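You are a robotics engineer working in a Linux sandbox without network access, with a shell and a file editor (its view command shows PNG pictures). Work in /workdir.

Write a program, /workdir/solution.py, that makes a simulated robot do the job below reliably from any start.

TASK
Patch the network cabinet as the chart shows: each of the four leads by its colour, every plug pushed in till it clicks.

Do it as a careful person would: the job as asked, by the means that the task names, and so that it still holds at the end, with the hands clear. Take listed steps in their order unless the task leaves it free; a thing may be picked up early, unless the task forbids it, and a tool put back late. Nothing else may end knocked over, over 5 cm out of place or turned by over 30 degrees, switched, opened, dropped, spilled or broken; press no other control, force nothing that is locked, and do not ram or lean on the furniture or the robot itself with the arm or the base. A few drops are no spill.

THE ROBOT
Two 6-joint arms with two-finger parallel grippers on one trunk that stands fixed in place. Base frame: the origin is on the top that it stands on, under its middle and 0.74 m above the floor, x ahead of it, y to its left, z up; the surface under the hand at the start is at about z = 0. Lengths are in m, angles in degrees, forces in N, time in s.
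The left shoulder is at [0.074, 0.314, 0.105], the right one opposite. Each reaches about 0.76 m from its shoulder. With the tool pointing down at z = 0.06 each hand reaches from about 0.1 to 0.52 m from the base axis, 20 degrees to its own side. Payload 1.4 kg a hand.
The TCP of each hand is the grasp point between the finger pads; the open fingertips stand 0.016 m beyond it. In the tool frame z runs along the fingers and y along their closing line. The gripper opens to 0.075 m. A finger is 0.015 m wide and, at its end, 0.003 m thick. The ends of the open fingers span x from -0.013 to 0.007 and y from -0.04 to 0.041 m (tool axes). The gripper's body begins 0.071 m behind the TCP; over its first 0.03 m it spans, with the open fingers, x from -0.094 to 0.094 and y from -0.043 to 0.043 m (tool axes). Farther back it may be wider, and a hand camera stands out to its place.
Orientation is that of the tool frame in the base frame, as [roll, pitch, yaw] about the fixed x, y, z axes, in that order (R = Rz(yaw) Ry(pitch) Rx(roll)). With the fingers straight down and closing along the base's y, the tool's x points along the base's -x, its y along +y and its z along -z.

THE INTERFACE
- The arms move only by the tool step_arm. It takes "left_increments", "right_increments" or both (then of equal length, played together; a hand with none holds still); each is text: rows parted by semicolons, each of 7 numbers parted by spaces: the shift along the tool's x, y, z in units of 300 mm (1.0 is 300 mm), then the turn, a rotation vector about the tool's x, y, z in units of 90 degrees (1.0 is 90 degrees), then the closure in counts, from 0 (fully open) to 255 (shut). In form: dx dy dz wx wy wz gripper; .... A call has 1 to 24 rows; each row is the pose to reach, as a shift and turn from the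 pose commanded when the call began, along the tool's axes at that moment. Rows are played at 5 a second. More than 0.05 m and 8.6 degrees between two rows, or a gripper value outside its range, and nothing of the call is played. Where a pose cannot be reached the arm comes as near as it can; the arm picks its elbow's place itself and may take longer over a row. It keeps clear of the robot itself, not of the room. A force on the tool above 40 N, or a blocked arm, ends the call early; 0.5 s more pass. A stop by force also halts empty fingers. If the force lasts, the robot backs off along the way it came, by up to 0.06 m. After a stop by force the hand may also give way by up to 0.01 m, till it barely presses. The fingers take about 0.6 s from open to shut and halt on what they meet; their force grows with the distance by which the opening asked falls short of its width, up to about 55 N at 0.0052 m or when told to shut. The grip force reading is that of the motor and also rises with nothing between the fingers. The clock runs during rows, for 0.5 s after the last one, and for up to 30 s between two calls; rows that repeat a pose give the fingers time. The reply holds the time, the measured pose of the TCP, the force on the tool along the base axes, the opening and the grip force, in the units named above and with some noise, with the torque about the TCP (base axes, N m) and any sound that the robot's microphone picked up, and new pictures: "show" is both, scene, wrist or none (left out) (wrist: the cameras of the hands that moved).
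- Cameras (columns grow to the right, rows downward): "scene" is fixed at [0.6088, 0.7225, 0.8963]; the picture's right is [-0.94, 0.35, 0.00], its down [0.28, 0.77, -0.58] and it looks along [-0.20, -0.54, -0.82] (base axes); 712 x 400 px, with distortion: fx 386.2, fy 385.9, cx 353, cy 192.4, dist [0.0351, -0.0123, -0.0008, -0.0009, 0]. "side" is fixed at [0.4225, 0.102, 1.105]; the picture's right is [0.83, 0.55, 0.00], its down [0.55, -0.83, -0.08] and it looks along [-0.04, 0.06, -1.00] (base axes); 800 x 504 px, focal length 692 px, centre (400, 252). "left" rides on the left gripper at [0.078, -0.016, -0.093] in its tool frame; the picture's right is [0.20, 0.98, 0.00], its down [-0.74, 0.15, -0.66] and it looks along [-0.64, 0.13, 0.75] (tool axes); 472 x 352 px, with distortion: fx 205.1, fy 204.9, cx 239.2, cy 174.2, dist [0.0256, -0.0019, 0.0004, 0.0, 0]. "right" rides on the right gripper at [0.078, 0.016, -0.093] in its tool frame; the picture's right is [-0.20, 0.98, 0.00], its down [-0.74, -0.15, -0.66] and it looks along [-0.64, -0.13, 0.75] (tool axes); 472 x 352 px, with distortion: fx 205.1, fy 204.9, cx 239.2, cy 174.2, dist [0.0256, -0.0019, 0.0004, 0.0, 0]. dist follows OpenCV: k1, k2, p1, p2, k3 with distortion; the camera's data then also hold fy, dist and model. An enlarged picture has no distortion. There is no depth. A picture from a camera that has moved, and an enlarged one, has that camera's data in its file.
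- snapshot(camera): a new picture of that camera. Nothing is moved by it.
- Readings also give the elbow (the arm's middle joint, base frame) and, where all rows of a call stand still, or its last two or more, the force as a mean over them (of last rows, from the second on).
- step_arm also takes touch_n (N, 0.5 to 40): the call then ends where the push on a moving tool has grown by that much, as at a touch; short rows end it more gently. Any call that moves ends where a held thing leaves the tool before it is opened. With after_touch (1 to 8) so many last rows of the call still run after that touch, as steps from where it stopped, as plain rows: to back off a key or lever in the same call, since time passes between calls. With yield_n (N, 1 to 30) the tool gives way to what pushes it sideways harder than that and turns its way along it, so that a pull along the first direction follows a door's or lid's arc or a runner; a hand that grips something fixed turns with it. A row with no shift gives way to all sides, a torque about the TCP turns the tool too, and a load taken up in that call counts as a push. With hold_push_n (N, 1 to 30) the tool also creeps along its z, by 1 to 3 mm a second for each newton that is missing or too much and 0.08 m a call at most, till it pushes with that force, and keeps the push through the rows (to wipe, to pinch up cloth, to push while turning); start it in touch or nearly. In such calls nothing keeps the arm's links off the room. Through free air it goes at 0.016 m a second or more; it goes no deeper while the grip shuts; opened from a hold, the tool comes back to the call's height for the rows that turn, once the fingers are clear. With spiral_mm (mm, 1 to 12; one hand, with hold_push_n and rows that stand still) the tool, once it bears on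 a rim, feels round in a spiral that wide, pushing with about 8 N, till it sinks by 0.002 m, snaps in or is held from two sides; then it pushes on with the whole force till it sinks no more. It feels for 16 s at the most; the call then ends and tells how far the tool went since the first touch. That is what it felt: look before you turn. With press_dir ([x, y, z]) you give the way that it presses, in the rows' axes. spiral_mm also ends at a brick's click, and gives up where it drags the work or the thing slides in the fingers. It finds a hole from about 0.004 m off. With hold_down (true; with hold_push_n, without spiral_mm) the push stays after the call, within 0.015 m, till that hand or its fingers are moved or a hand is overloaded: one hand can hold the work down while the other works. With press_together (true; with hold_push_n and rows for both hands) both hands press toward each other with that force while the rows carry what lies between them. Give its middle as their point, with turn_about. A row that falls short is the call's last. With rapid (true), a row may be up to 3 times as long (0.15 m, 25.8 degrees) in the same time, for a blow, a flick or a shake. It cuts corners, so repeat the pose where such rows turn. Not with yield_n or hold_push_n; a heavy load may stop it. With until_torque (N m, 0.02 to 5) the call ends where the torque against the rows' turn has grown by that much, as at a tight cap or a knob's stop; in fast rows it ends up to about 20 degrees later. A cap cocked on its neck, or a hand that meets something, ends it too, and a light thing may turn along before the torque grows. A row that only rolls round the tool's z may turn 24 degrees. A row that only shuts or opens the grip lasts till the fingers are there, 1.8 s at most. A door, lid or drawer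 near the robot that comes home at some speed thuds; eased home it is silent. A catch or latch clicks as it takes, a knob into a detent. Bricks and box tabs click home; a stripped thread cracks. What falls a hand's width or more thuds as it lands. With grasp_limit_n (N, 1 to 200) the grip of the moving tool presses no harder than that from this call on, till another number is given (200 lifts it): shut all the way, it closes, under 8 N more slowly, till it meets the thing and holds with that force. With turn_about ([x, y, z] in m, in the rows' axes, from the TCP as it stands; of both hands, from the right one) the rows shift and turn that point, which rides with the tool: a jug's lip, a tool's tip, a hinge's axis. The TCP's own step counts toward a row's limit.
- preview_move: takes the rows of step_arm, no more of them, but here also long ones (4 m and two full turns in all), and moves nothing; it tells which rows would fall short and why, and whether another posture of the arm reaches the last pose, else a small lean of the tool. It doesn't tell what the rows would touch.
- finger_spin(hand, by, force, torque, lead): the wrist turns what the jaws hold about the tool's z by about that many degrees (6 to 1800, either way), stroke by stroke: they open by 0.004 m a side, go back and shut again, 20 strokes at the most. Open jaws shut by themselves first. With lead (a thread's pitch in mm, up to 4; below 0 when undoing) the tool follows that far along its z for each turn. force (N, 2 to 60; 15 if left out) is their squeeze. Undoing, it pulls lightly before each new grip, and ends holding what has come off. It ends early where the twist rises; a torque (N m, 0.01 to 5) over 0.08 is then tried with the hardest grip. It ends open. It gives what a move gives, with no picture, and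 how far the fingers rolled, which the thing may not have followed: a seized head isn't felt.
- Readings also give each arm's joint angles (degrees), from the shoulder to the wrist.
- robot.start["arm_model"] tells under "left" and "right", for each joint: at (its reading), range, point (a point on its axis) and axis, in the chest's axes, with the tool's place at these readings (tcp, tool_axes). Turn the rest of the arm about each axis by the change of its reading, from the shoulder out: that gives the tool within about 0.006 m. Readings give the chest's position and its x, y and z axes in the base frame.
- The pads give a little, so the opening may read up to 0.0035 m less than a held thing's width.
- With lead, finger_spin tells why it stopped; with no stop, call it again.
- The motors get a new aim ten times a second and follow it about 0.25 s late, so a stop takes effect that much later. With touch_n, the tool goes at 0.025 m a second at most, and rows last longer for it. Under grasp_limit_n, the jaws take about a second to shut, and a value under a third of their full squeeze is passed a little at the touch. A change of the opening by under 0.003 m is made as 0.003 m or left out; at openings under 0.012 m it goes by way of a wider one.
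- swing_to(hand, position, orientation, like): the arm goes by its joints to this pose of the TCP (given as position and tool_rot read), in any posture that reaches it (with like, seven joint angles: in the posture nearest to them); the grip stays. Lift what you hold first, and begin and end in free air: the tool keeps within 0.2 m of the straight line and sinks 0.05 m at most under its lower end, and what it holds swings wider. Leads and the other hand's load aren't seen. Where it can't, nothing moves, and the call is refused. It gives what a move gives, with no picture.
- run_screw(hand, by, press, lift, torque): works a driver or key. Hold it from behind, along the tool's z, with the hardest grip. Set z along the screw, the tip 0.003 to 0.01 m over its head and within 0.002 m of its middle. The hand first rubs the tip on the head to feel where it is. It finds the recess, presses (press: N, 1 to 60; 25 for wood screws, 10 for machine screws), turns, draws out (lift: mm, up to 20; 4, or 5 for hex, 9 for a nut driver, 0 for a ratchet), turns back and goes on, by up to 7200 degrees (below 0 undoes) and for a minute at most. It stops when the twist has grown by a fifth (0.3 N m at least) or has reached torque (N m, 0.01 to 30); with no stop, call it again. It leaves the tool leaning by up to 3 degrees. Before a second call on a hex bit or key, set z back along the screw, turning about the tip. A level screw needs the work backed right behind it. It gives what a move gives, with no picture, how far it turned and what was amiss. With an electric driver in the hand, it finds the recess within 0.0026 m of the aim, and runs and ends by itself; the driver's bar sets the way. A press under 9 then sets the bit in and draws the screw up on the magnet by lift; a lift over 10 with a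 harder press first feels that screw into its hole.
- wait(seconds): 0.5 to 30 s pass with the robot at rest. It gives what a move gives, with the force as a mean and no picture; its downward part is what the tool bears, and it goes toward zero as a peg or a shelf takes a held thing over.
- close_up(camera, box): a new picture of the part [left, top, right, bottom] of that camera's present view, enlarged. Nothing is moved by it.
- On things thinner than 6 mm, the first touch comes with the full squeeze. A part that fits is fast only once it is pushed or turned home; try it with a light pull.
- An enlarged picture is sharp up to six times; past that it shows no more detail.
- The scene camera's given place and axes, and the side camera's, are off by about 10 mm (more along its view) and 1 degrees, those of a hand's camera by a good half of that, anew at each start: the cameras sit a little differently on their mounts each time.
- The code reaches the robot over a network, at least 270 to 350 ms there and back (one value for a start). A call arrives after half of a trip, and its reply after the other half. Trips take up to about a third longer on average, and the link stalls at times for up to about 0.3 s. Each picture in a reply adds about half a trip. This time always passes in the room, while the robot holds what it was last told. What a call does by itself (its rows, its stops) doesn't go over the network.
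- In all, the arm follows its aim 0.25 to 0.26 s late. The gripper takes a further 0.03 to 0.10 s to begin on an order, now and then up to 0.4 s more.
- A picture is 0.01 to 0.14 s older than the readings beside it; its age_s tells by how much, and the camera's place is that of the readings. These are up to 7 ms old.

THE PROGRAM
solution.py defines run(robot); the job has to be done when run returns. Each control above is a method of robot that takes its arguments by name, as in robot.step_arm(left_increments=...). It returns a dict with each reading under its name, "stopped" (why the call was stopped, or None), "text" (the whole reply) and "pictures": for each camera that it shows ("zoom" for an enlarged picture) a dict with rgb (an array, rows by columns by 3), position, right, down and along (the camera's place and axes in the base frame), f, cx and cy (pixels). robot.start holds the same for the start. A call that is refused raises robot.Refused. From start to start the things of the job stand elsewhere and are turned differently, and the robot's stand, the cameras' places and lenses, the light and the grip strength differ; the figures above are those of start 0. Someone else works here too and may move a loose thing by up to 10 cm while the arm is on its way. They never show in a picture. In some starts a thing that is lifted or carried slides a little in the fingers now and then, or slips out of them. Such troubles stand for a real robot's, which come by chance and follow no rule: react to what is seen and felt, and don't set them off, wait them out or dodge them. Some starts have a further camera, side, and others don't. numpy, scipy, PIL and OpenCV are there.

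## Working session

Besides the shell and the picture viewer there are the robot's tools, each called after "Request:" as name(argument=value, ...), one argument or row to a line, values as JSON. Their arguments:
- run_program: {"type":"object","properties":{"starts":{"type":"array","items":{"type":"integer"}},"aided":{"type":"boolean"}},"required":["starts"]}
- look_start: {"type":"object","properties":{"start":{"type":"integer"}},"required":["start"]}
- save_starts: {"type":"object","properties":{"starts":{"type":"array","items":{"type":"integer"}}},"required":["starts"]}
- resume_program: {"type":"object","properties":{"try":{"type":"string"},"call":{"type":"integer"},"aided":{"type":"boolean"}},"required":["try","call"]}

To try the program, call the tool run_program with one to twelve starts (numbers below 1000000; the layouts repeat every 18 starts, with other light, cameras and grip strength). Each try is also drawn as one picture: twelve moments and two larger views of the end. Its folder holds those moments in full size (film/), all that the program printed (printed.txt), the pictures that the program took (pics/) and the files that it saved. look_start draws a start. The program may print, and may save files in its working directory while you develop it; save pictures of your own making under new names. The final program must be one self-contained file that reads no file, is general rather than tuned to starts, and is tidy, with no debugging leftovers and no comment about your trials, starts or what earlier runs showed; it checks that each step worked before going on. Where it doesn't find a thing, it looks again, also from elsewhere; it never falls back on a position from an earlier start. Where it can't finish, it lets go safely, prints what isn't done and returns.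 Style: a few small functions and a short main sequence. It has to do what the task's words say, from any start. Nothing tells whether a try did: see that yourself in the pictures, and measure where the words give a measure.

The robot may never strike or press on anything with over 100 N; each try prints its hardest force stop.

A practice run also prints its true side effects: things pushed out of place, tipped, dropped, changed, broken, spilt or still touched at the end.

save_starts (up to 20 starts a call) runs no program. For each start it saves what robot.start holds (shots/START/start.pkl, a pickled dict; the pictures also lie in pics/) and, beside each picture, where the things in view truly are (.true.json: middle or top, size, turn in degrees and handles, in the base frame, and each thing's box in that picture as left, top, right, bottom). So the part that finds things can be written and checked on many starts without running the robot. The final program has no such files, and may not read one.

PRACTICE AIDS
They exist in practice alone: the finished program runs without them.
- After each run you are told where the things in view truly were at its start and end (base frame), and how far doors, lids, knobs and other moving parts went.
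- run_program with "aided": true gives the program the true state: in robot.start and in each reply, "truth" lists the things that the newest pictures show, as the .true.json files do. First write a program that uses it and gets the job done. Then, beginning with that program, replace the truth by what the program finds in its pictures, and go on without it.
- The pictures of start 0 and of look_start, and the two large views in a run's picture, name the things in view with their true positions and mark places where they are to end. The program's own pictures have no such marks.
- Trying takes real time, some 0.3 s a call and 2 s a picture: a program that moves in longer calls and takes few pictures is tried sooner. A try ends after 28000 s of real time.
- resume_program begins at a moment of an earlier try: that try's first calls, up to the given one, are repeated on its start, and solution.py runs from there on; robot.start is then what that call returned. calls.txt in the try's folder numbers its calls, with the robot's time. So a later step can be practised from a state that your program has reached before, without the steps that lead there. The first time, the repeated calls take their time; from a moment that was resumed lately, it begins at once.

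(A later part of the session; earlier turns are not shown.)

View /workdir/tmp/m.png

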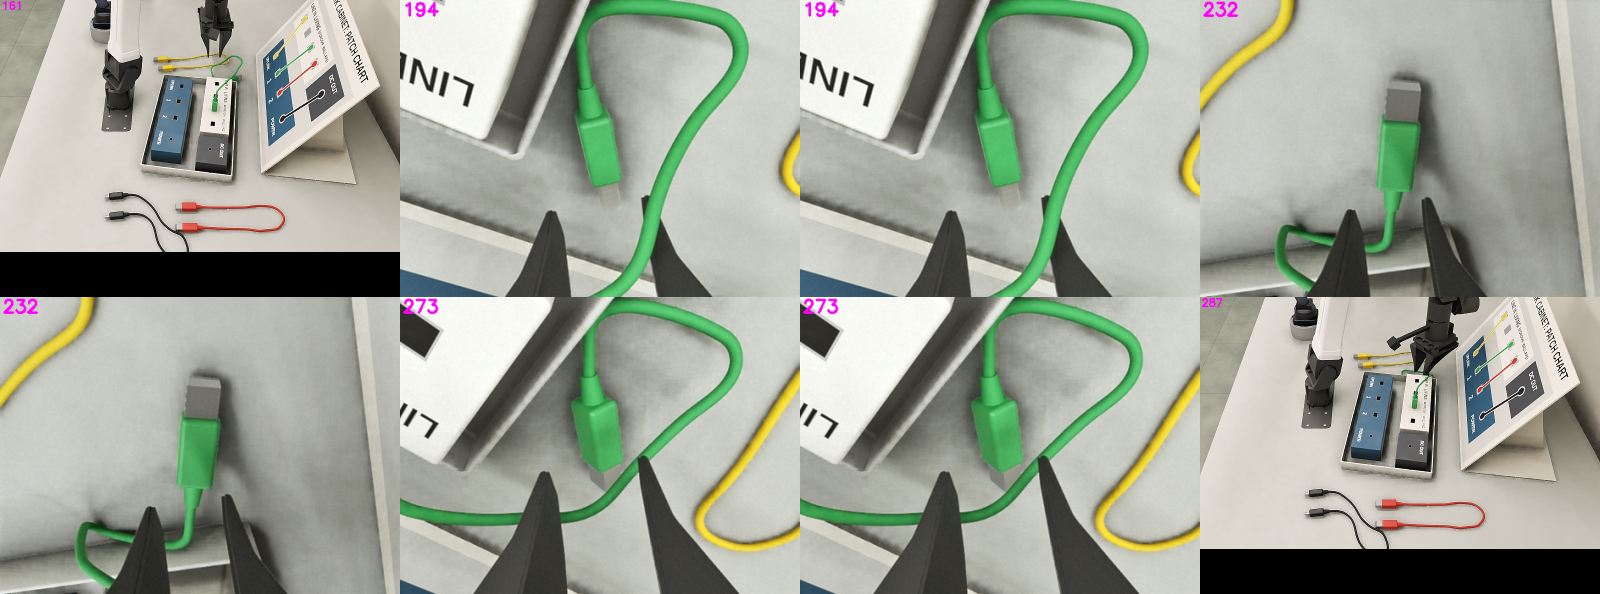

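```bash
cd /workdir && ls && wc -l src/*.py && cat dev/mk.sh && cat src/a_geometry.py src/b_hand.py
```

```text
bak
dev
pics
runs
shots
solution.py
src
start0
tmp
  206 src/a_geometry.py
  169 src/b_hand.py
  130 src/c_cabinet.py
  118 src/d_calibrate.py
  136 src/e_plug.py
  113 src/f_room.py
  102 src/g_survey.py
  155 src/h_search.py
  217 src/i_handle.py
  147 src/j_plug_in.py
   78 src/y_main.py
 1571 total
#!/bin/bash
cd /workdir; cat src/[a-y]_*.py "$@" > solution.py
"""Patches the network cabinet as its chart shows.

The arm that faces the cabinet does the work and sees with its hand camera. It takes each plug
from the table with a light grip, turns it nose down between the fingers against the back of the
switch, lines it up over its socket and pushes it in until it clicks.

Lengths are in mm and angles in degrees. The cabinet's frame has u along the rows of sockets, v
from the switch toward the panel and z up from the table.
"""
import re
from contextlib import suppress
from itertools import islice, product

import cv2
import numpy as np
from scipy.optimize import least_squares
from scipy.spatial import KDTree

X, Y, Z = np.eye(3)


class Trouble(Exception):
    """A step has not worked."""


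# ------------------------------------------------------------------ geometry

def rotation(vector):
    return cv2.Rodrigues(np.radians(np.asarray(vector, float)))[0]


def turn_of(matrix):
    return np.degrees(cv2.Rodrigues(matrix)[0].ravel())


def unit(vector):
    return vector / np.linalg.norm(vector)


def level(vector):
    return unit(vector * (1, 1, 0))


def heading(vector):
    return np.degrees(np.arctan2(vector[1], vector[0]))


def wrap(angle):
    return (angle + 180) % 360 - 180


class Pose:
    """A frame: its origin p and its axes, the columns of R."""

    def __init__(self, p=(0, 0, 0), R=np.eye(3)):
        self.p, self.R = np.asarray(p, float), R

    def __call__(self, points):
        return np.asarray(points, float) @ self.R.T + self.p

    def __matmul__(self, other):
        return Pose(self(other.p), self.R @ other.R)

    def __add__(self, shift):
        return Pose(self.p + shift, self.R)

    def local(self, points):
        return (np.asarray(points, float) - self.p) @ self.R

    def inverse(self):
        return Pose(-self.p @ self.R, self.R.T)

    def toward(self, other, part):
        return Pose(self.p + part * (other.p - self.p), self.R @ rotation(part * turn_of(self.R.T @ other.R)))

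    def apart(self, other):
        return np.linalg.norm(other.p - self.p), np.linalg.norm(turn_of(self.R.T @ other.R))


def upright(x, y, yaw, z=0):
    return Pose((x, y, z), rotation(yaw * Z))


def tool_axes(facing, lean):
    """The fingers point down, the camera is on the side `facing`, and the hand leans to that side."""
    return rotation(facing * Z) @ rotation(lean * Y) @ np.diag([1., -1., -1.])


# ------------------------------------------------------------------ the arm's links

SHOULDER = {'left': np.array([60., 300., 105.]), 'right': np.array([60., -300., 105.])}
LOWEST = np.array([-145., -88., 2., -88., 2., -118.])
HIGHEST = np.array([145., 118., 175., 88., 178., 118.])
BENT = np.array([0, 0, 30, 0, 0, 0])  # the elbow stays this far from its limit, so that there is reach to spare
FLANGE = np.array([[0., 0., 1.], [0., 1., 0.], [-1., 0., 0.]])


def forward(side, q):
    """The tool's pose at these joint angles, and the frame of the wrist's second joint."""
    R = rotation(q[0] * Z)
    p = SHOULDER[side] + 20 * R[:, 0]
    for angle, link in ((q[1], (0, 0, 264)), (q[2] - 90, (245, 0, 60)), (q[3], (74, 0, 0))):
        R = R @ rotation(angle * Y)
        p = p + R @ link
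    wrist = Pose(p, R)
    R = R @ rotation((90 - q[4]) * Z) @ rotation(q[5] * X)
    return Pose(p + R @ (166.3, 0, -44), R @ FLANGE), wrist


def joints_for(side, pose):
    """The joint angles that put the tool at this pose; beyond its length the arm stretches toward it."""
    wrist = pose((-44, 0, -166.3)) - SHOULDER[side]
    swivel = heading(wrist)
    along = rotation(-swivel * Z) @ pose.R[:, 2]
    pitch = (np.arctan2(-along[2], along[0]) + np.pi / 2) % (2 * np.pi) - np.pi / 2
    yaw = np.degrees(np.arcsin(np.clip(along[1], -1, 1)))
    out = np.hypot(wrist[0], wrist[1]) - 20 - 74 * np.cos(pitch)
    up = wrist[2] + 74 * np.sin(pitch)
    upper, fore = 264, np.hypot(245, 60)
    cosine = np.clip((out ** 2 + up ** 2 - upper ** 2 - fore ** 2) / (2 * upper * fore), -1, 1)
    bend = np.arccos(cosine)
    shoulder = np.degrees(np.arctan2(out, up) - np.arctan2(fore * np.sin(bend), upper + fore * cosine))
    elbow, pitch = np.degrees(bend + np.arctan2(60, 245)), np.degrees(pitch)
    roll = (rotation(swivel * Z) @ rotation(pitch * Y) @ rotation(yaw * Z)).T @ pose.R @ FLANGE.T
    return np.array([swivel, shoulder, elbow, pitch - shoulder - elbow + 90, 90 - yaw, heading(roll[1:, 1])])


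# ------------------------------------------------------------------ pictures

def camera_pose(picture):
    axes = np.column_stack([picture['right'], picture['down'], picture['along']])
    left, _, right = np.linalg.svd(axes)
    return Pose(1000 * np.asarray(picture['position']), left @ right)


class View:
    """A hand camera's picture without distortion, with the joint readings and the camera's best-known pose."""

    def __init__(self, hand, picture):
        self.f = picture['f']
        self.centre = np.array([picture['cx'], picture['cy']]) - .5
        self.rgb = np.ascontiguousarray(picture['rgb'])
        if picture.get('dist') is not None:
            lens = np.array([[self.f, 0, self.centre[0]], [0, picture['fy'], self.centre[1]], [0, 0, 1]])
            plain = np.array([[self.f, 0, self.centre[0]], [0, self.f, self.centre[1]], [0, 0, 1]])
            maps = cv2.initUndistortRectifyMap(lens, np.asarray(picture['dist'], float), None, plain,
                                               self.rgb.shape[1::-1], cv2.CV_32FC1)
            self.rgb = cv2.remap(self.rgb, *maps, cv2.INTER_CUBIC, borderMode=cv2.BORDER_REPLICATE)
        self.size = np.array(self.rgb.shape[1::-1])
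        self.q = joints_for(hand.side, camera_pose(picture) @ hand.given_mount.inverse())
        self.hand, self.gap, self.play = hand, hand.gap, np.zeros(6)
        self.place()

    def place(self):
        self.tool = self.hand.tool_at(self.q + self.play)
        self.pose = self.tool @ self.hand.mount

    def project(self, points, pose=None):
        local = (pose or self.pose).local(points)
        return self.centre + self.f * local[..., :2] / np.maximum(local[..., 2:], 1)

    def shows(self, points, border=0):
        pixels = self.project(points)
        return np.all((pixels >= border) & (pixels < self.size - 1 - border), axis=-1)

    def at_height(self, pixel, height):
        """The point at a height that is seen at a pixel."""
        ray = self.pose.R @ unit(np.append(np.asarray(pixel) - self.centre, self.f))
        return self.pose.p + ray * (height - self.pose.p[2]) / min(ray[2], -.01)

    def sample(self, image, points):
        pixels = self.project(points).astype(np.float32)
        return cv2.remap(image, pixels[..., 0], pixels[..., 1], cv2.INTER_LINEAR)

    def covered(self, shapes):
        """The mask of convex shapes, each given by its corners."""
        mask = np.zeros(self.rgb.shape[:2], np.uint8)
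        for corners in shapes:
            depth = self.pose.local(corners)[:, 2:] - 10
            front = depth[:, 0] > 0
            if front.any():
                part = depth[front, None] / (depth[front, None] - depth[~front])
                cuts = corners[front, None] + part * (corners[~front] - corners[front, None])
                outline = cv2.convexHull(self.project(np.vstack([corners[front], *cuts])).astype(np.int32))
                cv2.fillConvexPoly(mask, outline, 1)
        return mask > 0

    def gripper(self, far_finger=True):
        near = np.sign(self.hand.mount.p[1])
        fingers = [(FINGER + (0, self.gap / 2, 0)) * (1, sign, 1) for sign in (near, -near)[:1 + far_finger]]
        return self.covered([self.tool(shape) for shape in (*fingers, block(-90, 8, -48, 48, -95, -63))])


def block(x0, x1, y0, y1, z0, z1):
    return np.array([(x, y, z) for x in (x0, x1) for y in (y0, y1) for z in (z0, z1)], float)


FINGER = np.vstack([block(-4, 4, -.5, 3.5, 16, 17), block(-95, 8, -1, 22, -65, -51)])


def grid(frame, half_x, half_y, step):
    """Points that cover a rectangle around a frame's origin, as rows (y) by columns (x)."""
    x, y = (step * np.arange(-round(half / step), round(half / step) + 1) for half in (half_x, half_y))
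    return frame.p + x[None, :, None] * frame.R[:, 0] + y[:, None, None] * frame.R[:, 1]




# ------------------------------------------------------------------ a hand

PINCH = np.array([-2, 0, 11])  # where the fingers hold a plug that they took from a surface
PADS = np.array([-5, 0, 8])  # the point that it turns about
FINGERTIPS = np.array([(0, -8, 10), (0, 8, 10)])
STIFFNESS = 5  # N at most for each mm by which the hand is held back from its aim
HARDEST = 31  # N, the hardest push


def closure_for(gap):
    return int(255 * (1 - gap / 75))


class Hand:
    """Moves one arm and takes its pictures. Poses are true ones; joint angles are those of the motors."""

    def __init__(self, robot, side):
        self.robot, self.side = robot, side
        self.base, self.offsets = Pose(), np.zeros(6)
        self.closure, self.clicked, self.load = 0, False, FINGERTIPS
        self.sag, self.adrift = 0 * Z, False  # how far the hand hangs below its aim; whether a stop has made the aim unsure
        self.read(robot.start)
        self.aim = self.reading
        self.whole = robot.start['pictures'][side]
        self.mount = self.given_mount = self.reading.inverse() @ camera_pose(self.whole)
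        self.views = [View(self, self.whole)]

    def call(self, control, **arguments):
        try:
            return getattr(self.robot, control)(**arguments)
        except self.robot.Refused as refusal:
            raise Trouble('the robot refuses: %s' % refusal)

    def read(self, reply):
        roll, pitch, yaw = reply[self.side + '_tool_rot']
        axes = rotation(yaw * Z) @ rotation(pitch * Y) @ rotation(roll * X)
        self.reading = Pose(1000 * np.array(reply[self.side + '_position']), axes)
        self.gap, self.squeeze = 1000 * reply[self.side + '_finger_gap'], reply[self.side + '_grip_force']
        self.force = np.array(reply[self.side + '_contact_force'])
        self.clicked |= bool(re.search('snap|click', str(reply.get('heard'))))
        return reply

    def tool_at(self, q):
        return self.base @ forward(self.side, q + self.offsets)[0]

    def joints(self, pose):
        return joints_for(self.side, self.base.inverse() @ pose) - self.offsets

    @property
    def q(self):
        """The joint angles that the arm is meant to have."""
        return joints_for(self.side, self.aim + -self.sag)

    @property
    def target(self):
        return self.tool_at(self.q)

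    @property
    def pose(self):
        return self.tool_at(joints_for(self.side, self.reading))

    def margin(self, pose):
        """How far the joints are from their limits at this pose; below 0 it is out of reach."""
        q = self.joints(pose)
        return min((q - LOWEST - BENT).min(), (HIGHEST - q).min())

    def aim_for(self, q):
        q = joints_for(self.side, forward(self.side, q)[0] + self.sag)
        return forward(self.side, np.clip(q, LOWEST + .5, HIGHEST - .5))[0]

    def rows(self, path):
        """A list of joint angles as the argument of a move."""
        steps = [self.aim.inverse() @ self.aim_for(q) for q in path]
        rows = [' '.join('%.5f' % value for value in (*step.p / 300, *turn_of(step.R) / 90)) + ' %d' % self.closure for step in steps]
        return {self.side + '_increments': ';'.join(rows)}

    def follow(self, path, **options):
        """Plays a list of joint angles, one a row, and tells whether the move has run to its end."""
        for first in range(0, len(path), 24):
            part = [self.q] + path[first:first + 24]
            reply = self.read(self.call('step_arm', **self.rows(part[1:]), **options))
            short = re.search(r'as far as the arm can: row (\d+)', reply['text'])
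            if reply['stopped'] or short:
                self.aim, self.adrift = self.reading, True
                if short:
                    self.swing(part[int(short[1]) - 1])
                    raise Trouble('the arm would meet the robot itself')
                return False
            self.aim = self.aim_for(part[-1])
        return True

    def swing(self, q):
        """Goes to joint angles close by, if it can, with a move that does not build on the last aim."""
        aim = self.aim_for(q)
        angles = heading(aim.R[2, [2, 1]]), -np.degrees(np.arcsin(aim.R[2, 0])), heading(aim.R[:, 0])
        with suppress(Trouble):
            reply = self.read(self.call('swing_to', hand=self.side, position=(aim.p / 1000).tolist(),
                                        orientation=np.array(angles).tolist(), like=np.insert(q, 2, 0).tolist()))
            self.aim, self.adrift = (self.reading, True) if reply['stopped'] else (aim, False)

    def steady(self):
        """Makes the aim sure again."""
        self.swing(self.joints(self.pose + 5 * Z))

    def reaches(self, path):
        """Whether the arm could go through a list of joint angles without meeting the robot itself."""
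        count = len(path) // 24 + 1
        return not any('short: row' in self.call('preview_move', **self.rows(path[first::count]))['text'] for first in range(count))

    def trace(self, poses, **options):
        return self.follow([self.joints(pose) for pose in poses], **options)

    def line(self, goal, step=25, **options):
        return self.trace(straight(self.target, goal, step), **options)

    def settle(self, goal, within=.8, tries=4):
        """Makes up for the soft joints until the tool is at the goal."""
        for _ in range(tries):
            pose, target = self.pose, self.target
            if np.linalg.norm(goal(PINCH) - pose(PINCH)) < within and pose.apart(goal)[1] < 1.5:
                return
            if pose.apart(target)[0] > 16:
                raise Trouble('the hand is held up by something')
            self.line(Pose(target.p + goal.p - pose.p, goal.R @ pose.R.T @ target.R))

    def push(self, force, way):
        """Lowers the aim in steps, by `way` at most, until the hand presses so much harder or something clicks."""
        force, self.clicked = min(force + self.force[2], HARDEST), False
        while way > 0 and not self.reaches([self.joints(self.target + -(way + 3) * Z)]):
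            way -= 3
        while way > 0 and self.force[2] < force and not self.clicked:
            step = min((force + 6 - self.force[2]) / STIFFNESS, way)
            way = way - step if self.line(self.target + -step * Z) else 0

    def ease(self):
        """Stops pressing."""
        self.line(self.pose, 8)

    def grip(self, gap, force=200):
        self.closure = closure_for(gap)
        return self.follow([self.q] * 2, grasp_limit_n=force)

    def look(self, at=None, zoom=1):
        """The camera's whole picture, or the part around a point enlarged."""
        if at is None:
            self.views.append(View(self, self.call('snapshot', camera=self.side)['pictures'][self.side]))
            return self.views[-1]
        size = np.array(self.whole['rgb'].shape[1::-1])
        local = (self.pose @ self.mount).local(at)
        middle = np.array([self.whole['cx'], self.whole['cy']]) + self.whole['f'] * local[:2] / local[2]
        corner = np.clip(middle - size / zoom / 2, 0, size - size / zoom)
        box = [float(value) for value in (*corner, *corner + size / zoom)]
        return View(self, self.call('close_up', camera=self.side, box=box)['pictures']['zoom'])


def straight(start, goal, step, turn=7):
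    """Poses along a straight line, at most `step` and `turn` apart."""
    length, angle = start.apart(goal)
    count = int(max(length / step, angle / turn)) + 1
    return [start.toward(goal, (i + 1) / count) for i in range(count)]


def by_joints(side, start, goal, step=35, turn=7.5):
    """Joint angles evenly from start to goal, so close that the tool's poses are at most `step` and `turn` apart."""
    poses = [forward(side, q)[0] for q in np.linspace(start, goal, 9)]
    length, angle = 8 * np.max([a.apart(b) for a, b in zip(poses, poses[1:])], axis=0)
    return list(np.linspace(start, goal, int(max(length / step, angle / turn)) + 2)[1:])
```

```bash
cd /workdir && cat src/i_handle.py src/y_main.py
```

```text
# ------------------------------------------------------------------ taking a plug

LIGHT, EASY, FIRM = 4, 14, 50  # grips: a plug turns freely in the light one, and a socket can right it in the easy one
OPEN = 28  # the fingers' gap around a plug


def pinching(point, axes):
    """The tool's pose with its pinch at a point."""
    return Pose(point - axes @ PINCH, axes)


class Grasp:
    """A way to take a lying plug. It is cheap with the camera over the nose, the hand about upright and room to spare."""

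    def __init__(self, reverse, skew, lean, aside, hold, room):
        self.turn, self.lean, self.aside, (self.along, self.gap, cost), self.room = reverse + skew, lean, aside, hold, room
        self.awkward = reverse or self.along != HOLDS[0][0] or lean > 15  # it only serves to lay the plug anew
        self.cost = (cost + 35 * bool(self.awkward) + abs(lean) / 2 + max(lean, 0) / 2 + abs(aside)
                     + abs(skew) * (.4 + (OPEN - self.gap) / 10) + 10 * (3 - room))

    def pose(self, plug):
        facing = heading(plug.R[:, 0]) + self.turn
        return pinching(plug(self.along * X), rotation(self.aside * upright(0, 0, facing).R[:, 0]) @ tool_axes(facing, self.lean))

    def fits(self, cell, pose):
        return cell.room(pose(finger_edges(self.gap))).min() > self.room and cell.allows(pose, -5) and cell.allows(pose + 25 * Z)

    def sweep(self, plug):
        """Points that the fingertips come down on and pass over."""
        return grid(Pose(plug(self.along * X), upright(0, 0, heading(plug.R[:, 0]) + self.turn).R), 7, self.gap / 2 + 4, 1)


HOLDS = ((-6, OPEN, 0), (-6, 21, 4), (8, OPEN, 4), (8, 21, 8), (20, 20, 16), (-27, 21, 12), (-27, 14, 18))  # place along the plug, gap, cost
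GRASPS = [Grasp(*each) for each in product((0, 180), (0, -14, 14, -28, 28), (0, -10, 6, -22, 14, 26, 38), (0, -8, 8, -17, 17), HOLDS, (3, .5))]
CABLE_GRASPS = [Grasp(*each) for each in product((0, 180), (0, -25, 25), (0, -20, 25), (0,), ((0, OPEN, 0), (0, 20, 8)), (3,))]


def best_grasp(cell, plug, grasps=GRASPS):
    """The cheapest grasp that has room and that the arm can get to, with its cost; leads in the way and failures make it dearer."""
    covered, refused = litter(cell, plug), []

    def cost(grasp):
        tried = sum(np.exp(-(np.divide(grasp.pose(plug).apart(each), (10, 25)) ** 2).sum()) for each in cell.failed
                    if np.linalg.norm(each.p - plug.p) < 45)
        return grasp.cost + 250 * covered(grasp.sweep(plug)) + 30 * tried

    for grasp in sorted(grasps, key=cost):
        pose = grasp.pose(plug)
        if len(refused) < 20 and all(pose.apart(each)[1] > 15 for each in refused) and grasp.fits(cell, pose):
            if cell.route([pose + 25 * Z, pose], LOW):
                return grasp, cost(grasp)
            refused.append(pose)
    return None, np.inf


def approach(cell, colour, plug, grasp):
    """Brings the open fingers over a plug. Gives the plug's pose as seen from there, and the grasp."""
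    hand = cell.hand
    for attempt in range(5):
        last, pose, hand.closure = plug.p, grasp.pose(plug), closure_for(grasp.gap)
        hover = pose + 35 * Z if cell.allows(pose + 35 * Z) else pose + 25 * Z
        cell.travel(hover, CRUISE if hand.pose.apart(hover)[0] > 40 else 0)
        plug = next(plugs_in_sight(cell, colour, plug.p), None)
        if not plug:
            cell.failed.append(pose)
            raise Trouble('the plug is no longer where it was')
        cell.last_seen[colour] = plug.p
        grasp, cost = best_grasp(cell, plug)
        if not grasp:
            raise Trouble('the plug cannot be reached')
        if np.less(grasp.pose(plug).apart(pose), (9, 20)).all() or attempt > 1 and np.linalg.norm(plug.p - last) < 6:
            return plug, grasp
    raise Trouble('the plug does not stay where it is seen')


def grip_at(hand, pose):
    hand.line(pose + 14 * Z)
    hand.settle(pose + 14 * Z, 1.2, 3)
    hand.push(12, 19)
    hand.line(hand.target + max(hand.pose.p[2] - hand.target.p[2], 0) * Z)
    if hand.pose.p[2] > pose.p[2] + 7:
        raise Trouble('the fingers do not get down to the plug')
    hand.grip(0, FIRM)


def by_edges(colour, gap):
    return gap > (12.3 if colour == 'black' else 14.7)


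def take(cell, colour, plug, grasp):
    """Sets the fingers down around a plug, grips it and lifts it. One that lies on an edge is gripped again from aside."""
    hand, pose = cell.hand, grasp.pose(plug)
    cell.failed.append(pose)
    hand.closure = closure_for(grasp.gap)
    cell.travel(pose + 25 * Z, 0)
    grip_at(hand, pose)
    for aside in (20, -20, 13, -13):
        tilted = pinching(pose(PINCH), rotation(aside * level(pose.R[:, 0])) @ pose.R)
        if by_edges(colour, hand.gap) and not grasp.awkward and grasp.fits(cell, tilted):
            hand.grip(max(grasp.gap, 24))
            grip_at(hand, tilted)
    hand.line(hand.target + 20 * Z, 10)
    if not .8 < hand.gap < 19:
        raise Trouble('the fingers have missed the plug')
    hand.load = np.array([*FINGERTIPS, *pose.local(plug([33 * X, -24 * X]))])
    cell.failed.pop()


def let_go(hand):
    hand.grip(OPEN)
    hand.load = FINGERTIPS
    hand.line(hand.target @ Pose(-35 * Z), 10)


def lay_down(cell, colour, axes, nose, height=8):
    """Lays the held plug beside the cabinet where it is easy to take. At the tool's `axes` its nose has the heading `nose`."""
    hand, last = cell.hand, cell.last_seen[colour]
    places = [cell.cabinet((u, v, 6)) for u in range(-300, 301, 20) for v in range(-240, 91, 30)]
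    places = [place for place in places if np.linalg.norm(place - last) > 25 and cell.room(place) > 54
              and np.linalg.norm(place - SHOULDER[hand.side]) > 210]
    covered, options = litter(cell), []
    for place in places:
        cost = (np.linalg.norm(place - last) + 600 * covered(grid(Pose(place), 36, 36, 3))
                + sum(3 * max(np.linalg.norm(place - each) - 200, 0) for each in cell.sockets_with(colour)))
        options += [(cost + .5 * abs(turn), turn, place + (height - 6) * Z) for turn in range(-180, 180, 15)
                    if abs(wrap(nose + turn - cell.homeward(place))) < 70]
    goals = ((pinching(place, rotation(turn * Z) @ axes), pinching(place, tool_axes(nose + turn, 0)))
             for _, turn, place in sorted(options, key=lambda option: option[0]))
    goals = ((goal, again) for goal, again in goals if hand.margin(again + 35 * Z) > 15 and cell.allows(again, 15)
             and cell.allows(goal, -5) and cell.allows(goal + 25 * Z))
    for goal, again in islice(goals, 60):
        if cell.route([goal + 20 * Z, goal, goal @ Pose(-45 * Z), again, again + 60 * Z], LOW - 15):
            cell.travel(goal + 20 * Z, LOW - 15)
            hand.push(12, 20)
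            cell.last_seen[colour] = goal(PINCH) * (1, 1, 0)
            break
    let_go(hand)


class Held:
    """The plug between the fingers: its pose in the tool's frame, as last seen."""

    def __init__(self, cell, colour, expected):
        self.cell, self.hand, self.colour = cell, cell.hand, colour
        self.measure(expected)

    def measure(self, expected):
        """Looks at the plug: here, or else over the bare table. A black one does not show against the cabinet."""
        cell, hand = self.cell, self.hand
        if hand.gap < 9 or by_edges(self.colour, hand.gap):
            raise Trouble('the plug is not flat between the fingers')
        self.rolled = self.colour != 'black' and hand.gap < 12.3  # gripped by its broad faces
        self.parts = plug_parts(self.colour, self.rolled)
        here = hand.target
        elsewhere = (pinching(cell.cabinet((u, v, 75)), here.R) for u in (-250, -200, 200, 250) for v in (20, -60, -140))
        elsewhere = (pose for pose in sorted(elsewhere, key=lambda pose: here.apart(pose)[0])
                     if hand.target.apart(pose)[0] > 45 and cell.allows(pose, 10) and cell.route([pose], LOW))
        for attempt in range(3):
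            camera, middle = (cell.cabinet.local(hand.pose(point)) for point in (hand.mount.p, (0, 0, 22)))
            behind = camera + (middle - camera) * np.outer(camera[2] - (0, FACE), 1 / (camera - middle)[2])
            if self.colour != 'black' or not inside(behind, TRAY, 15).any() or attempt == 2:
                self.pose = fit_held(hand.look(hand.pose((0, 0, 18)), 3.2), self.colour, self.parts, expected)
                if self.pose:
                    self.tip, self.angle = self.pose(self.parts[2][:, 0].max() * X), droop(self.pose)
                    hand.load = np.array([*FINGERTIPS, self.tip, self.pose(-24 * X)])
                    return
            cell.travel(next(elsewhere, here), LOW)
        raise Trouble('the plug does not sit well in the fingers')

    def tip_at(self, point, facing, tilt=0):
        """The tool's pose that has the plug's tip at a point and its nose `tilt` from straight down."""
        axes = tool_axes(facing, self.angle - tilt)
        return Pose(point - axes @ self.tip, axes)


def shift_lead(cell, colour, views):
    """Takes a lead by its cable and lays it beside the cabinet."""
    hand, cloud = cell.hand, lead_cloud(cell, colour, views)
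    for piece in cable_pieces(cloud) if len(cloud) else ():
        cell.view = min(views, key=lambda view: np.linalg.norm(view.project(piece.p) - view.centre * (1, .5)))
        grasp, cost = best_grasp(cell, piece, CABLE_GRASPS)
        if cost < 65:
            cell.travel(grasp.pose(piece) + 25 * Z)
            take(cell, colour, piece, grasp)
            hand.load = np.array([*FINGERTIPS, 65 * Z])
            cell.last_seen[colour] = cell.cabinet((np.copysign(260, cell.cabinet.local(piece.p)[0]), 20, 0))
            return lay_down(cell, colour, tool_axes(0, 0), 0, 15)


def choose_plug(cell, colour, name):
    """Looks for the free plugs of a lead until it sees one that can be taken; gives it and the grasp."""
    near = cell.last_seen.get(colour, cell.cabinet((np.copysign(260, SOCKETS[name][0]), -70, 0)))
    anchors, first = cell.sockets_with(colour), len(cell.hand.views)
    for anchor in anchors:
        near = anchor + (near - anchor) * min(1, 190 / np.linalg.norm(near - anchor))
    for pose in islice(viewpoints(cell, near), 10):
        cell.travel(pose)
        plugs = (plug for plug in plugs_in_sight(cell, colour) if sum(np.linalg.norm(each.p - plug.p) < 45 for each in cell.failed) < 3)
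        choices = [(plug, *best_grasp(cell, plug)) for plug in islice(plugs, 2 - len(anchors))]
        choices = sorted((each for each in choices if each[1]), key=lambda each: each[2] + np.linalg.norm(each[0].p - cell.cabinet.p) / 4)
        if choices:
            return choices[0][:2]
    shift_lead(cell, colour, cell.hand.views[first:])
    raise Trouble('no free plug lay so that it could be taken')


def fetch(cell, colour, name):
    """Finds a free plug of the lead and takes it. One that lies awkwardly is first laid anew."""
    for _ in range(4):
        plug, grasp = approach(cell, colour, *choose_plug(cell, colour, name))
        take(cell, colour, plug, grasp)
        if not grasp.awkward:
            return Held(cell, colour, droop(grasp.pose(plug).inverse() @ plug))
        lay_down(cell, colour, grasp.pose(plug).R, heading(plug.R[:, 0]) + (grasp.turn + 90) % 180 - 90)
    raise Trouble('the plug keeps lying awkwardly')


# ------------------------------------------------------------------ the job

ORDER = ('green', 'red', 'yellow', 'black')  # from the middle of the cabinet outward


def attempted(step, *arguments):
    """Runs a step and tells whether it has worked."""
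    try:
        step(*arguments)
    except Trouble as trouble:
        print('%s: %s' % (step.__name__, trouble))
        return False
    return True


def connect(cell, colour, name):
    """Puts a free plug of the lead into a socket."""
    held = fetch(cell, colour, name)
    for attempt in range(3):
        turn_nose_down(cell, held)
        if insert(cell, held, name, attempt):
            cell.plugged[name], cell.failed = colour, []
            return let_go(cell.hand)
        held.measure(held.angle)
    raise Trouble('the plug does not click in')


def free_hand(cell, colour):
    """Lays down what the fingers hold and lifts the hand clear."""
    hand = cell.hand
    attempted(hand.line, hand.target + 15 * Z, 8)
    hand.steady()
    if not (hand.closure == 255 and hand.gap > .8 and attempted(lay_down, cell, colour, tool_axes(0, -20), 0, 26)):
        attempted(let_go, hand)


def follow_cabinet(cell):
    """Looks at the cabinet and takes up its new place if it has been moved."""
    score, guess = guess_cabinet(cell.hand.look())
    view = cell.hand.look((guess if score > .5 else cell.cabinet).p + FACE * Z, 1.7)
    sockets = {name: pixel for name, pixel in find_sockets(view, guess, 15).items() if name not in cell.plugged} if score > .5 else {}
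    if len(sockets) > 1:
        fit = least_squares(lambda x: np.r_[socket_errors(view, guess @ upright(*x), sockets, view.pose), x / 10], np.zeros(3))
        found = guess @ upright(*fit.x)
        if abs(fit.fun).max() < 2 and np.greater(found.apart(cell.cabinet), (5, 2)).any():
            cell.cabinet = found
    return view


def inspect(cell):
    """Draws the arm back, looks at the cabinet and forgets the plugs that are no longer in their sockets."""
    cell.travel(next(viewpoints(cell, cell.cabinet.p), cell.hand.target))
    view = follow_cabinet(cell)
    for name, colour in list(cell.plugged.items()):
        _, shade, hidden = sight(view, colour, .41)
        body = grid(Pose(cell.socket(name) + 16 * Z, view.pose.R), 6, 8, 1)
        seen = view.sample((~hidden).astype(np.float32), body)
        if seen.mean() > .3 and np.average(view.sample(shade, body), weights=seen) < .25:
            del cell.plugged[name]


def run(robot):
    try:
        cell, plan = survey(robot)
    except Trouble as trouble:
        return print('No lead is patched: %s.' % trouble)
    wanted = {name: colour for colour in ORDER for name in plan[colour]}
    for _ in range(3):
        for name, _ in product(wanted, range(3)):
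            if name not in cell.plugged and not attempted(connect, cell, wanted[name], name):
                free_hand(cell, wanted[name])
                attempted(inspect, cell)
        attempted(inspect, cell)
        if cell.plugged == wanted:
            return print('All four leads are patched.')
    print('Not done:', ', '.join('%s plug in %s' % (colour, name) for name, colour in wanted.items() if name not in cell.plugged))
```

```bash
cd /workdir && cat src/j_plug_in.py src/h_search.py
```

```text
# ------------------------------------------------------------------ plugging in

BESIDE = 15  # how far from a socket the tip is first set down
PROBES = ((0, 0), (3, 0), (-3, 0), (0, 3), (0, -3), (6, 0), (-6, 0))  # where it feels for the mouth
ROCKS = ((7, 0, EASY), (0, 0, FIRM), (14, 0, FIRM), (8, 7, FIRM), (8, -7, FIRM), (24, 0, EASY), (24, 0, FIRM),
         (-6, 0, EASY), (-6, 0, FIRM))  # further pushes on a plug that binds: how far ahead and aside, and the grip


def turning_path(cell, held, u, turn, lean, final):
    """Poses that dip the plug's tip behind the switch and draw it against the switch until the fingers are there too, and two
    that raise the hand again. They lie well beyond where the hand gets, since the wrist gives way."""
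    def behind(distance, height, axes):
        return pinching(edge((0, distance, height)), axes)

    edge, tilt = cell.cabinet @ upright(u, SWITCH[3], turn, FACE), max(min(40, held.angle - 12), held.angle - lean)
    dipped = held.tip_at(edge((0, (8 if held.colour == 'black' else 6) + abs(turn) / 8, -13)), cell.front + turn, tilt)
    _, distance, height = edge.local(dipped(PINCH))
    leaning, end = dipped.R, tool_axes(cell.front + turn, final)
    return [behind(distance + 10, 38, leaning), behind(distance, min(max(height, 7), 11), leaning), behind(distance - 14, -2, leaning),
            behind(-12, -4, dipped.toward(Pose(R=end), .2).R), behind(-14, -3, end), behind(13, 2, end), behind(14, 48, end)]


def loosen(hand):
    """Eases the grip until a plug can turn in it."""
    for _ in range(3):
        hand.grip(0, LIGHT)
        if hand.squeeze < 10:
            return
        hand.grip(0, FIRM)


def plan_turning(cell, held):
    """A turning path on the side from which the plug has come, and its final lean."""
    side = np.sign(cell.cabinet.local(cell.last_seen[held.colour])[0])
    taken = np.array([SOCKETS[name][0] for name in cell.plugged])

    def cost(option):
        u, turn, lean, final = option
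        crowded = (30 - abs(u - taken)).max(initial=0)
        return abs(u - 90 * side) + 6 * crowded + 200 * (u * side < -10) + 4 * abs(turn) + 2 * final - 3 * lean

    options = sorted(product(range(-110, 111, 10), (0, -14, 14, -26, 26), (50, 43, 36), (-14, -4, 8)), key=cost)
    paths = ((turning_path(cell, held, *option), option[-1]) for option in options)
    for path, final in islice((each for each in paths if all(cell.allows(pose, -3) for pose in each[0])), 150):
        beyond = [pose + -4 * cell.cabinet.R[:, 1] for pose in path]
        if cell.hand.reaches([cell.hand.joints(pose) for pose in beyond]) and cell.route(beyond, LOW):
            return path, final
    raise Trouble('there is no room to turn the plug')


def turn_nose_down(cell, held):
    """Turns the plug between the fingers until it points nearly along them."""
    hand, enough = cell.hand, 26
    for attempt in range(5):
        if held.angle < enough:
            return
        if attempt == 4:
            raise Trouble('the plug cannot be turned nose down')
        path, final = plan_turning(cell, held)
        cell.travel(path[0], LOW)
        hand.settle(path[0], 1.5)
        loosen(hand)
        path = [pose + (hand.target.p - hand.pose.p) for pose in path]
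        hand.trace(sum((straight(a, b, 4, 4) for a, b in zip([hand.target] + path[1:], path[1:5])), []))
        hand.grip(0, FIRM)
        hand.trace(straight(hand.target, path[5], 8) + straight(path[5], path[6], 12))
        held.measure(24 + .6 * final)
        enough = max(enough + 4, 34 + .6 * final)


def pose_at_socket(cell, held, name, attempt):
    """A pose of the tool that has the plug's tip at the mouth of a socket, with room to push it in, and the plug's tilt in it."""
    socket, side = cell.socket(name), 90 * np.sign(SOCKETS[name][0]) * (-1) ** attempt
    turns = side * np.array([0, 1, -1, 2, -2, 3, -3]) / 3 if name in ROUND else (side, -side) if held.rolled else (0,)
    for tilt, turn in product((0, 4, -4, 8, -8, 12, -12, 16, 20), turns):
        pose = held.tip_at(socket, cell.front + turn, tilt)
        ahead = level(pose.R[:, 0])
        poses = [pose + (16 * Z - BESIDE * ahead), pose + 12 * Z, pose + -12 * Z]
        if all(cell.allows(each, -8) for each in poses) and cell.route([*poses, pose + (6 * ahead - 22 * Z)], LOW):
            return pose, tilt
    raise Trouble('the socket is out of reach')


def dab(held, point):
    """Lowers the plug's tip on a point, making up for the soft joints on the way, and presses lightly. Gives where it gets."""
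    hand = held.hand
    for height in (10, 6.5, 3.5):
        hand.line(hand.target + (point + height * Z - hand.pose(held.tip)))
    hand.push(8, 20)
    return hand.pose(held.tip)


def raise_tip(held, height):
    hand = held.hand
    slack = hand.target + (hand.pose(held.tip) - hand.target(held.tip))
    hand.trace(straight(hand.target, slack, 12) + straight(slack, slack + (height - slack(held.tip)[2]) * Z, 6))


def open_sockets(cell, view, names):
    """The pixels of those of these sockets that the view shows empty."""
    found = {name: find_socket(view, cell.cabinet, name, 6) for name in names if view.shows(cell.socket(name), 10)}
    return {name: pixel for name, pixel in found.items() if pixel is not None}


def feel_for_socket(cell, held, name, ahead):
    """Sets the tip down beside a socket, so that the camera has both on one plane. Gives where the hand has to think the socket."""
    tip = dab(held, cell.socket(name) - BESIDE * ahead + 3 * Z)
    view = cell.hand.look()
    sockets = open_sockets(cell, view, set(SOCKETS) - set(cell.plugged))
    if sockets:
        correct(view, cell.cabinet, sockets)
    mouth = view.at_height(sockets.get(name, view.project(cell.socket(name))), FACE)
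    return tip + (mouth - view.at_height(view.project(view.tool(held.tip)), FACE + .5)) * (1, 1, 0)


def press_home(hand, ahead, tilt):
    """Pushes a plug that stands in its socket until it clicks, rocking it if need be; tells whether it has."""
    if not hand.clicked and not tilt:
        hand.push(HARDEST, 40)
    for forth, aside, grip in ROCKS:
        aim = hand.pose + (forth * ahead + aside * np.cross(Z, ahead) - 1.5 * Z)
        if not hand.clicked and hand.reaches([hand.joints(aim + -6 * Z)]):
            hand.line(aim, 5)
            hand.grip(0, grip)
            if not hand.clicked:
                hand.push(1.5 * grip - hand.force[2], 45)
    hand.ease()
    return hand.clicked


def insert(cell, held, name, attempt):
    """Finds the socket's mouth with the upright plug and pushes it in. Tells whether it has clicked."""
    hand, (pose, tilt) = cell.hand, pose_at_socket(cell, held, name, attempt)
    ahead = level(pose.R[:, 0])
    cell.travel(pose + (16 * Z - BESIDE * ahead), LOW)
    mouth = feel_for_socket(cell, held, name, ahead)
    for forth, aside in PROBES:
        raise_tip(held, mouth[2] + 13)
        if dab(held, mouth + forth * ahead + aside * np.cross(Z, ahead))[2] < mouth[2] - 1.9:
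            if press_home(hand, ahead, tilt):
                return True
            hand.grip(0, FIRM)
            break
    raise_tip(held, mouth[2] + 20)
    return False


# ------------------------------------------------------------------ finding a plug

def resting_place(cell, view, pixel):
    """Where a plug lies that is seen at this pixel: on one of the boxes, or else on the table."""
    high, low = view.at_height(pixel, FACE + 6), view.at_height(pixel, 6)
    return high if any(inside(cell.cabinet.local(high), box) for box in (SWITCH, PANEL, SUPPLY)) else low


def table_sight(cell, view, colour, darkest=.41):
    """The colour map of a view, and the mask of where a free plug would be hidden or could not be told from known things."""
    _, shade, hidden = sight(view, colour, darkest)
    hidden |= view.covered([(cell.chart @ BOARD)(block(-225, 225, 0, 315, 0, 1)), *(block(*limits) for limits in STAND),
                            *(cell.cabinet(socket_place(name) + block(-8, 8, -7, 7, 0, 38)) for name in cell.plugged)])
    if colour == 'black':
        top, whole = (view.covered([cell.cabinet(block(*SUPPLY, low, FACE))]) for low in (FACE, 0))
        hidden |= grown(whole & ~top, view.f / 150)
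    return shade, hidden


def plug_spots(cell, view, colour):
    """Places where the picture has a patch of the colour that is as thick as a plug or two, the likeliest first."""
    shade, hidden = table_sight(cell, view, colour)
    shade = shade * ~hidden
    depth = cv2.distanceTransform((cv2.resize(shade, None, fx=3, fy=3) > .5).astype(np.uint8), cv2.DIST_L2, 5) / 3
    rated = []
    for row, column in np.argwhere((depth > 1) & (depth == cv2.dilate(depth, np.ones((9, 9))))):
        point = resting_place(cell, view, (np.array([column, row]) - 1) / 3)
        thickness = 2 * depth[row, column] * view.pose.local(point)[2] / view.f
        if 8 < thickness < 32 and np.linalg.norm(point - SHOULDER[view.hand.side]) < 700:
            around = view.sample(shade, point + ring(0, 26)[None] @ view.pose.R[:, [2, 0, 1]].T).mean()
            local = cell.cabinet.local(point)
            doubt = max(14 - thickness, 0) / 10 + around + inside(local, TRAY) + max(np.linalg.norm(local) - 350, 0) / 200
            rated += [(doubt, point)] if around < .45 else []
    return [point for _, point in sorted(rated, key=lambda each: each[0])]


def outline_matches(view, votes, parts, spot):
    """Poses near a spot at which a level plug's outline parts the pixels that vote for its colour from those against."""
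    scale = view.f / view.pose.local(spot)[2]
    steps = np.mgrid[-64:65, -64:65][::-1].transpose(1, 2, 0)
    pixels = (view.project(spot) + scale * steps).astype(np.float32)
    votes = cv2.remap(cv2.GaussianBlur(votes, (0, 0), scale / 2), pixels[..., 0], pixels[..., 1], cv2.INTER_LINEAR)
    yaws, scores = range(0, 360, 10), []
    for yaw in yaws:
        plug = upright(*spot[:2], yaw, spot[2])
        body, sleeve, nose, cable = (outside(view.project(plug(part)), pixels[32:-32, 32:-32].reshape(-1, 2)) / scale for part in (*parts, CABLE))
        solid = (np.minimum(body, sleeve) < 0) & ((nose > 0) | (plug.local(view.pose.p)[0] < 14))
        weights = np.where(solid, 1, -1 * ((np.minimum(body, sleeve) < 3) & (cable > 0) | (nose < 0)))
        scores.append(cv2.matchTemplate(votes, weights.reshape(65, 65).astype(np.float32), cv2.TM_CCORR) / abs(weights).sum())
    best = np.max(scores, axis=0)
    for row, column in np.argwhere((best > .42) & (best == cv2.dilate(best, np.ones((17, 17))))):
        if 0 < row < 64 and 0 < column < 64:
            yield best[row, column], pixels[32 + row, 32 + column], yaws[np.argmax(scores, axis=0)[row, column]]


def shine(view, plug):
    """How much a bright streak stands out along a plug's nose, up to .5."""
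    light = view.sample(balanced(view).max(axis=2), grid(plug @ Pose((19, 0, 1)), 3, 6, .5))
    return min(np.median(light[6:-6].max(axis=0) - np.maximum(light[:10].min(axis=0), light[-10:].min(axis=0))), .5)


def lying_plugs(cell, view, colour, spot, darkest=.41):
    """The plugs of a colour that a close view shows around a spot."""
    shade, hidden = table_sight(cell, view, colour, darkest)
    scale, plugs = view.f / view.pose.local(spot)[2], []
    matches = outline_matches(view, ((2 * shade - 1) * ~hidden).astype(np.float32), plug_parts(colour), spot)
    for score, pixel, yaw in sorted(matches, key=lambda match: -match[0])[:4]:
        place = resting_place(cell, view, pixel)
        plug = upright(*place[:2], yaw, place[2])
        for blur, near in ((1.5, 4), (.5, 2)):
            own = view.covered([plug(part) for part in (*plug_parts(colour), CABLE)])
            neighbours = grown((shade > .5) & ~grown(own, near * scale), (near + .5) * scale)
            plug, wrong, area = min((fit_plug([(view, shade, hidden | neighbours)], plug_parts(colour, rolled), plug, (8, 8, 3, 12, 8, 15), (blur,),
                                              lambda plug: [min(plug.p[2] - 5, 0)]) for rolled in (False, True)[:1 + (colour != 'black')]),
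                                    key=lambda fit: (fit[1] + 1) / (fit[2] + 1))
        if (area > 300 and wrong < .045 * area and (colour != 'black' or score + .4 * shine(view, plug) > .68)
                and all(np.linalg.norm(plug.p - each.p) > 11 for each in plugs)):
            plugs.append(plug)
    return plugs


def plugs_in_sight(cell, colour, near=None):
    """The free plugs of a colour that the camera sees from here, one by one; with `near`, the nearest first."""
    hand, searched, found = cell.hand, [], []
    cell.view = view = hand.look()
    spots = plug_spots(cell, view, colour)
    for spot in spots if near is None else sorted([near + 10 * X, *spots], key=lambda spot: np.linalg.norm(spot - near)):
        if len(searched) < 5 and all(np.linalg.norm(spot - each) > 20 for each in searched):
            searched.append(spot)
            close = hand.look(spot, np.clip(np.linalg.norm(spot - view.pose.p) / 70, 2.4, 6))
            plugs = lying_plugs(cell, close, colour, spot)
            if not plugs and colour == 'black':  # its top may gleam
                plugs = [plug for plug in lying_plugs(cell, close, colour, spot, .58) if not inside(cell.cabinet.local(plug.p), TRAY, 8)]
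            for plug in sorted(plugs, key=lambda plug: np.linalg.norm(plug.p - (spot if near is None else near))):
                if all(np.linalg.norm(plug.p - each) > 11 for each in found):
                    found.append(plug.p)
                    yield plug


def litter(cell, own=None):
    """A function that tells what part of some points lay under leads, other than the plug `own`, at the last look."""
    view = cell.view
    mask = np.max([colour_map(view, colour) for colour in COLOURS], axis=0) * ~view.gripper()
    if own:
        mask *= ~grown(view.covered([own(part) for part in (*plug_parts('red'), np.vstack([ring(-14, 4), ring(-38, 4)]))]), 2)
    return lambda points: view.sample(mask, points).mean()


def lead_cloud(cell, colour, views):
    """Points in space that have the lead's colour in nearly all of the views that show them."""
    votes, cloud = [], []
    for view in views:
        shade, hidden = table_sight(cell, view, colour)
        hidden |= view.covered([cell.cabinet(block(*SUPPLY, 0, FACE))]) & (colour == 'black')
        votes.append(np.where(grown((shade > .5) & ~hidden, 1), 1, -1.5 * ~hidden).astype(np.float32))
    for height in range(3, 130, 3):
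        points = grid(cell.cabinet @ Pose((0, -90, height)), 480, 300, 3)
        cloud.append(points[sum(view.sample(each, points) for view, each in zip(views, votes)) > 2.5])
    return np.vstack(cloud)


def cable_pieces(cloud):
    """Level frames along the cable in a cloud of points, from its thickest and lowest part on: that is a free plug."""
    tree, taken = KDTree(cloud), []
    end = cloud[np.argmax(tree.query_ball_point(cloud, 12, return_length=True) - cloud[:, 2])]
    for point in cloud[np.argsort(np.linalg.norm(cloud - end, axis=1) + 2 * cloud[:, 2])]:
        if np.linalg.norm(point - end) < 130 and all(np.linalg.norm((point - each) * (1, 1, .5)) > 15 for each in taken):
            taken.append(point)
            around = cloud[tree.query_ball_point(point, 13)]
            if len(around) > 10:
                middle = around.mean(axis=0)
                along = np.linalg.svd((around - middle)[:, :2], full_matrices=False)[2][0]
                yield upright(*middle[:2], heading(along), max(middle[2] - 3, FACE + 7 if middle[2] > FACE - 2 else 5))


def viewpoints(cell, near):
    """Poses from which to look around a point. Each shows as much as it can of what the earlier ones have not shown well."""
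    hand, camera, options = cell.hand, cell.hand.views[-1], []
    table = grid(Pose(near * (1, 1, 0)), 450, 450, 25)
    wanted = 1 / (1 + (np.linalg.norm(table - near, axis=-1) / 140) ** 4)
    free = (~grown(camera.gripper(), 15)).astype(np.float32)
    for swivel, out, turn in product(range(-100, 101, 20), (210, 300, 400), (0, -85, 85)):
        facing = cell.homeward(cell.cabinet.p) + swivel
        pose = cell.raised(Pose(upright(*SHOULDER[hand.side][:2], facing)(-out * X), tool_axes(facing + turn, 0)), CRUISE + 10)
        if pose and cell.allows(pose, 15):
            points = camera.tool(pose.local(table))
            sharp = np.minimum(380 / np.linalg.norm(points - camera.pose.p, axis=-1), 1) ** 3
            options.append((pose, camera.sample(free, points) * camera.shows(points, 20) * sharp * (.8 if turn else 1)))
    while options:
        pose, shown = options.pop(np.argmax([(shown * wanted).sum() for _, shown in options]))
        if cell.route([pose]):
            wanted *= 1 - .8 * shown
            yield pose
```

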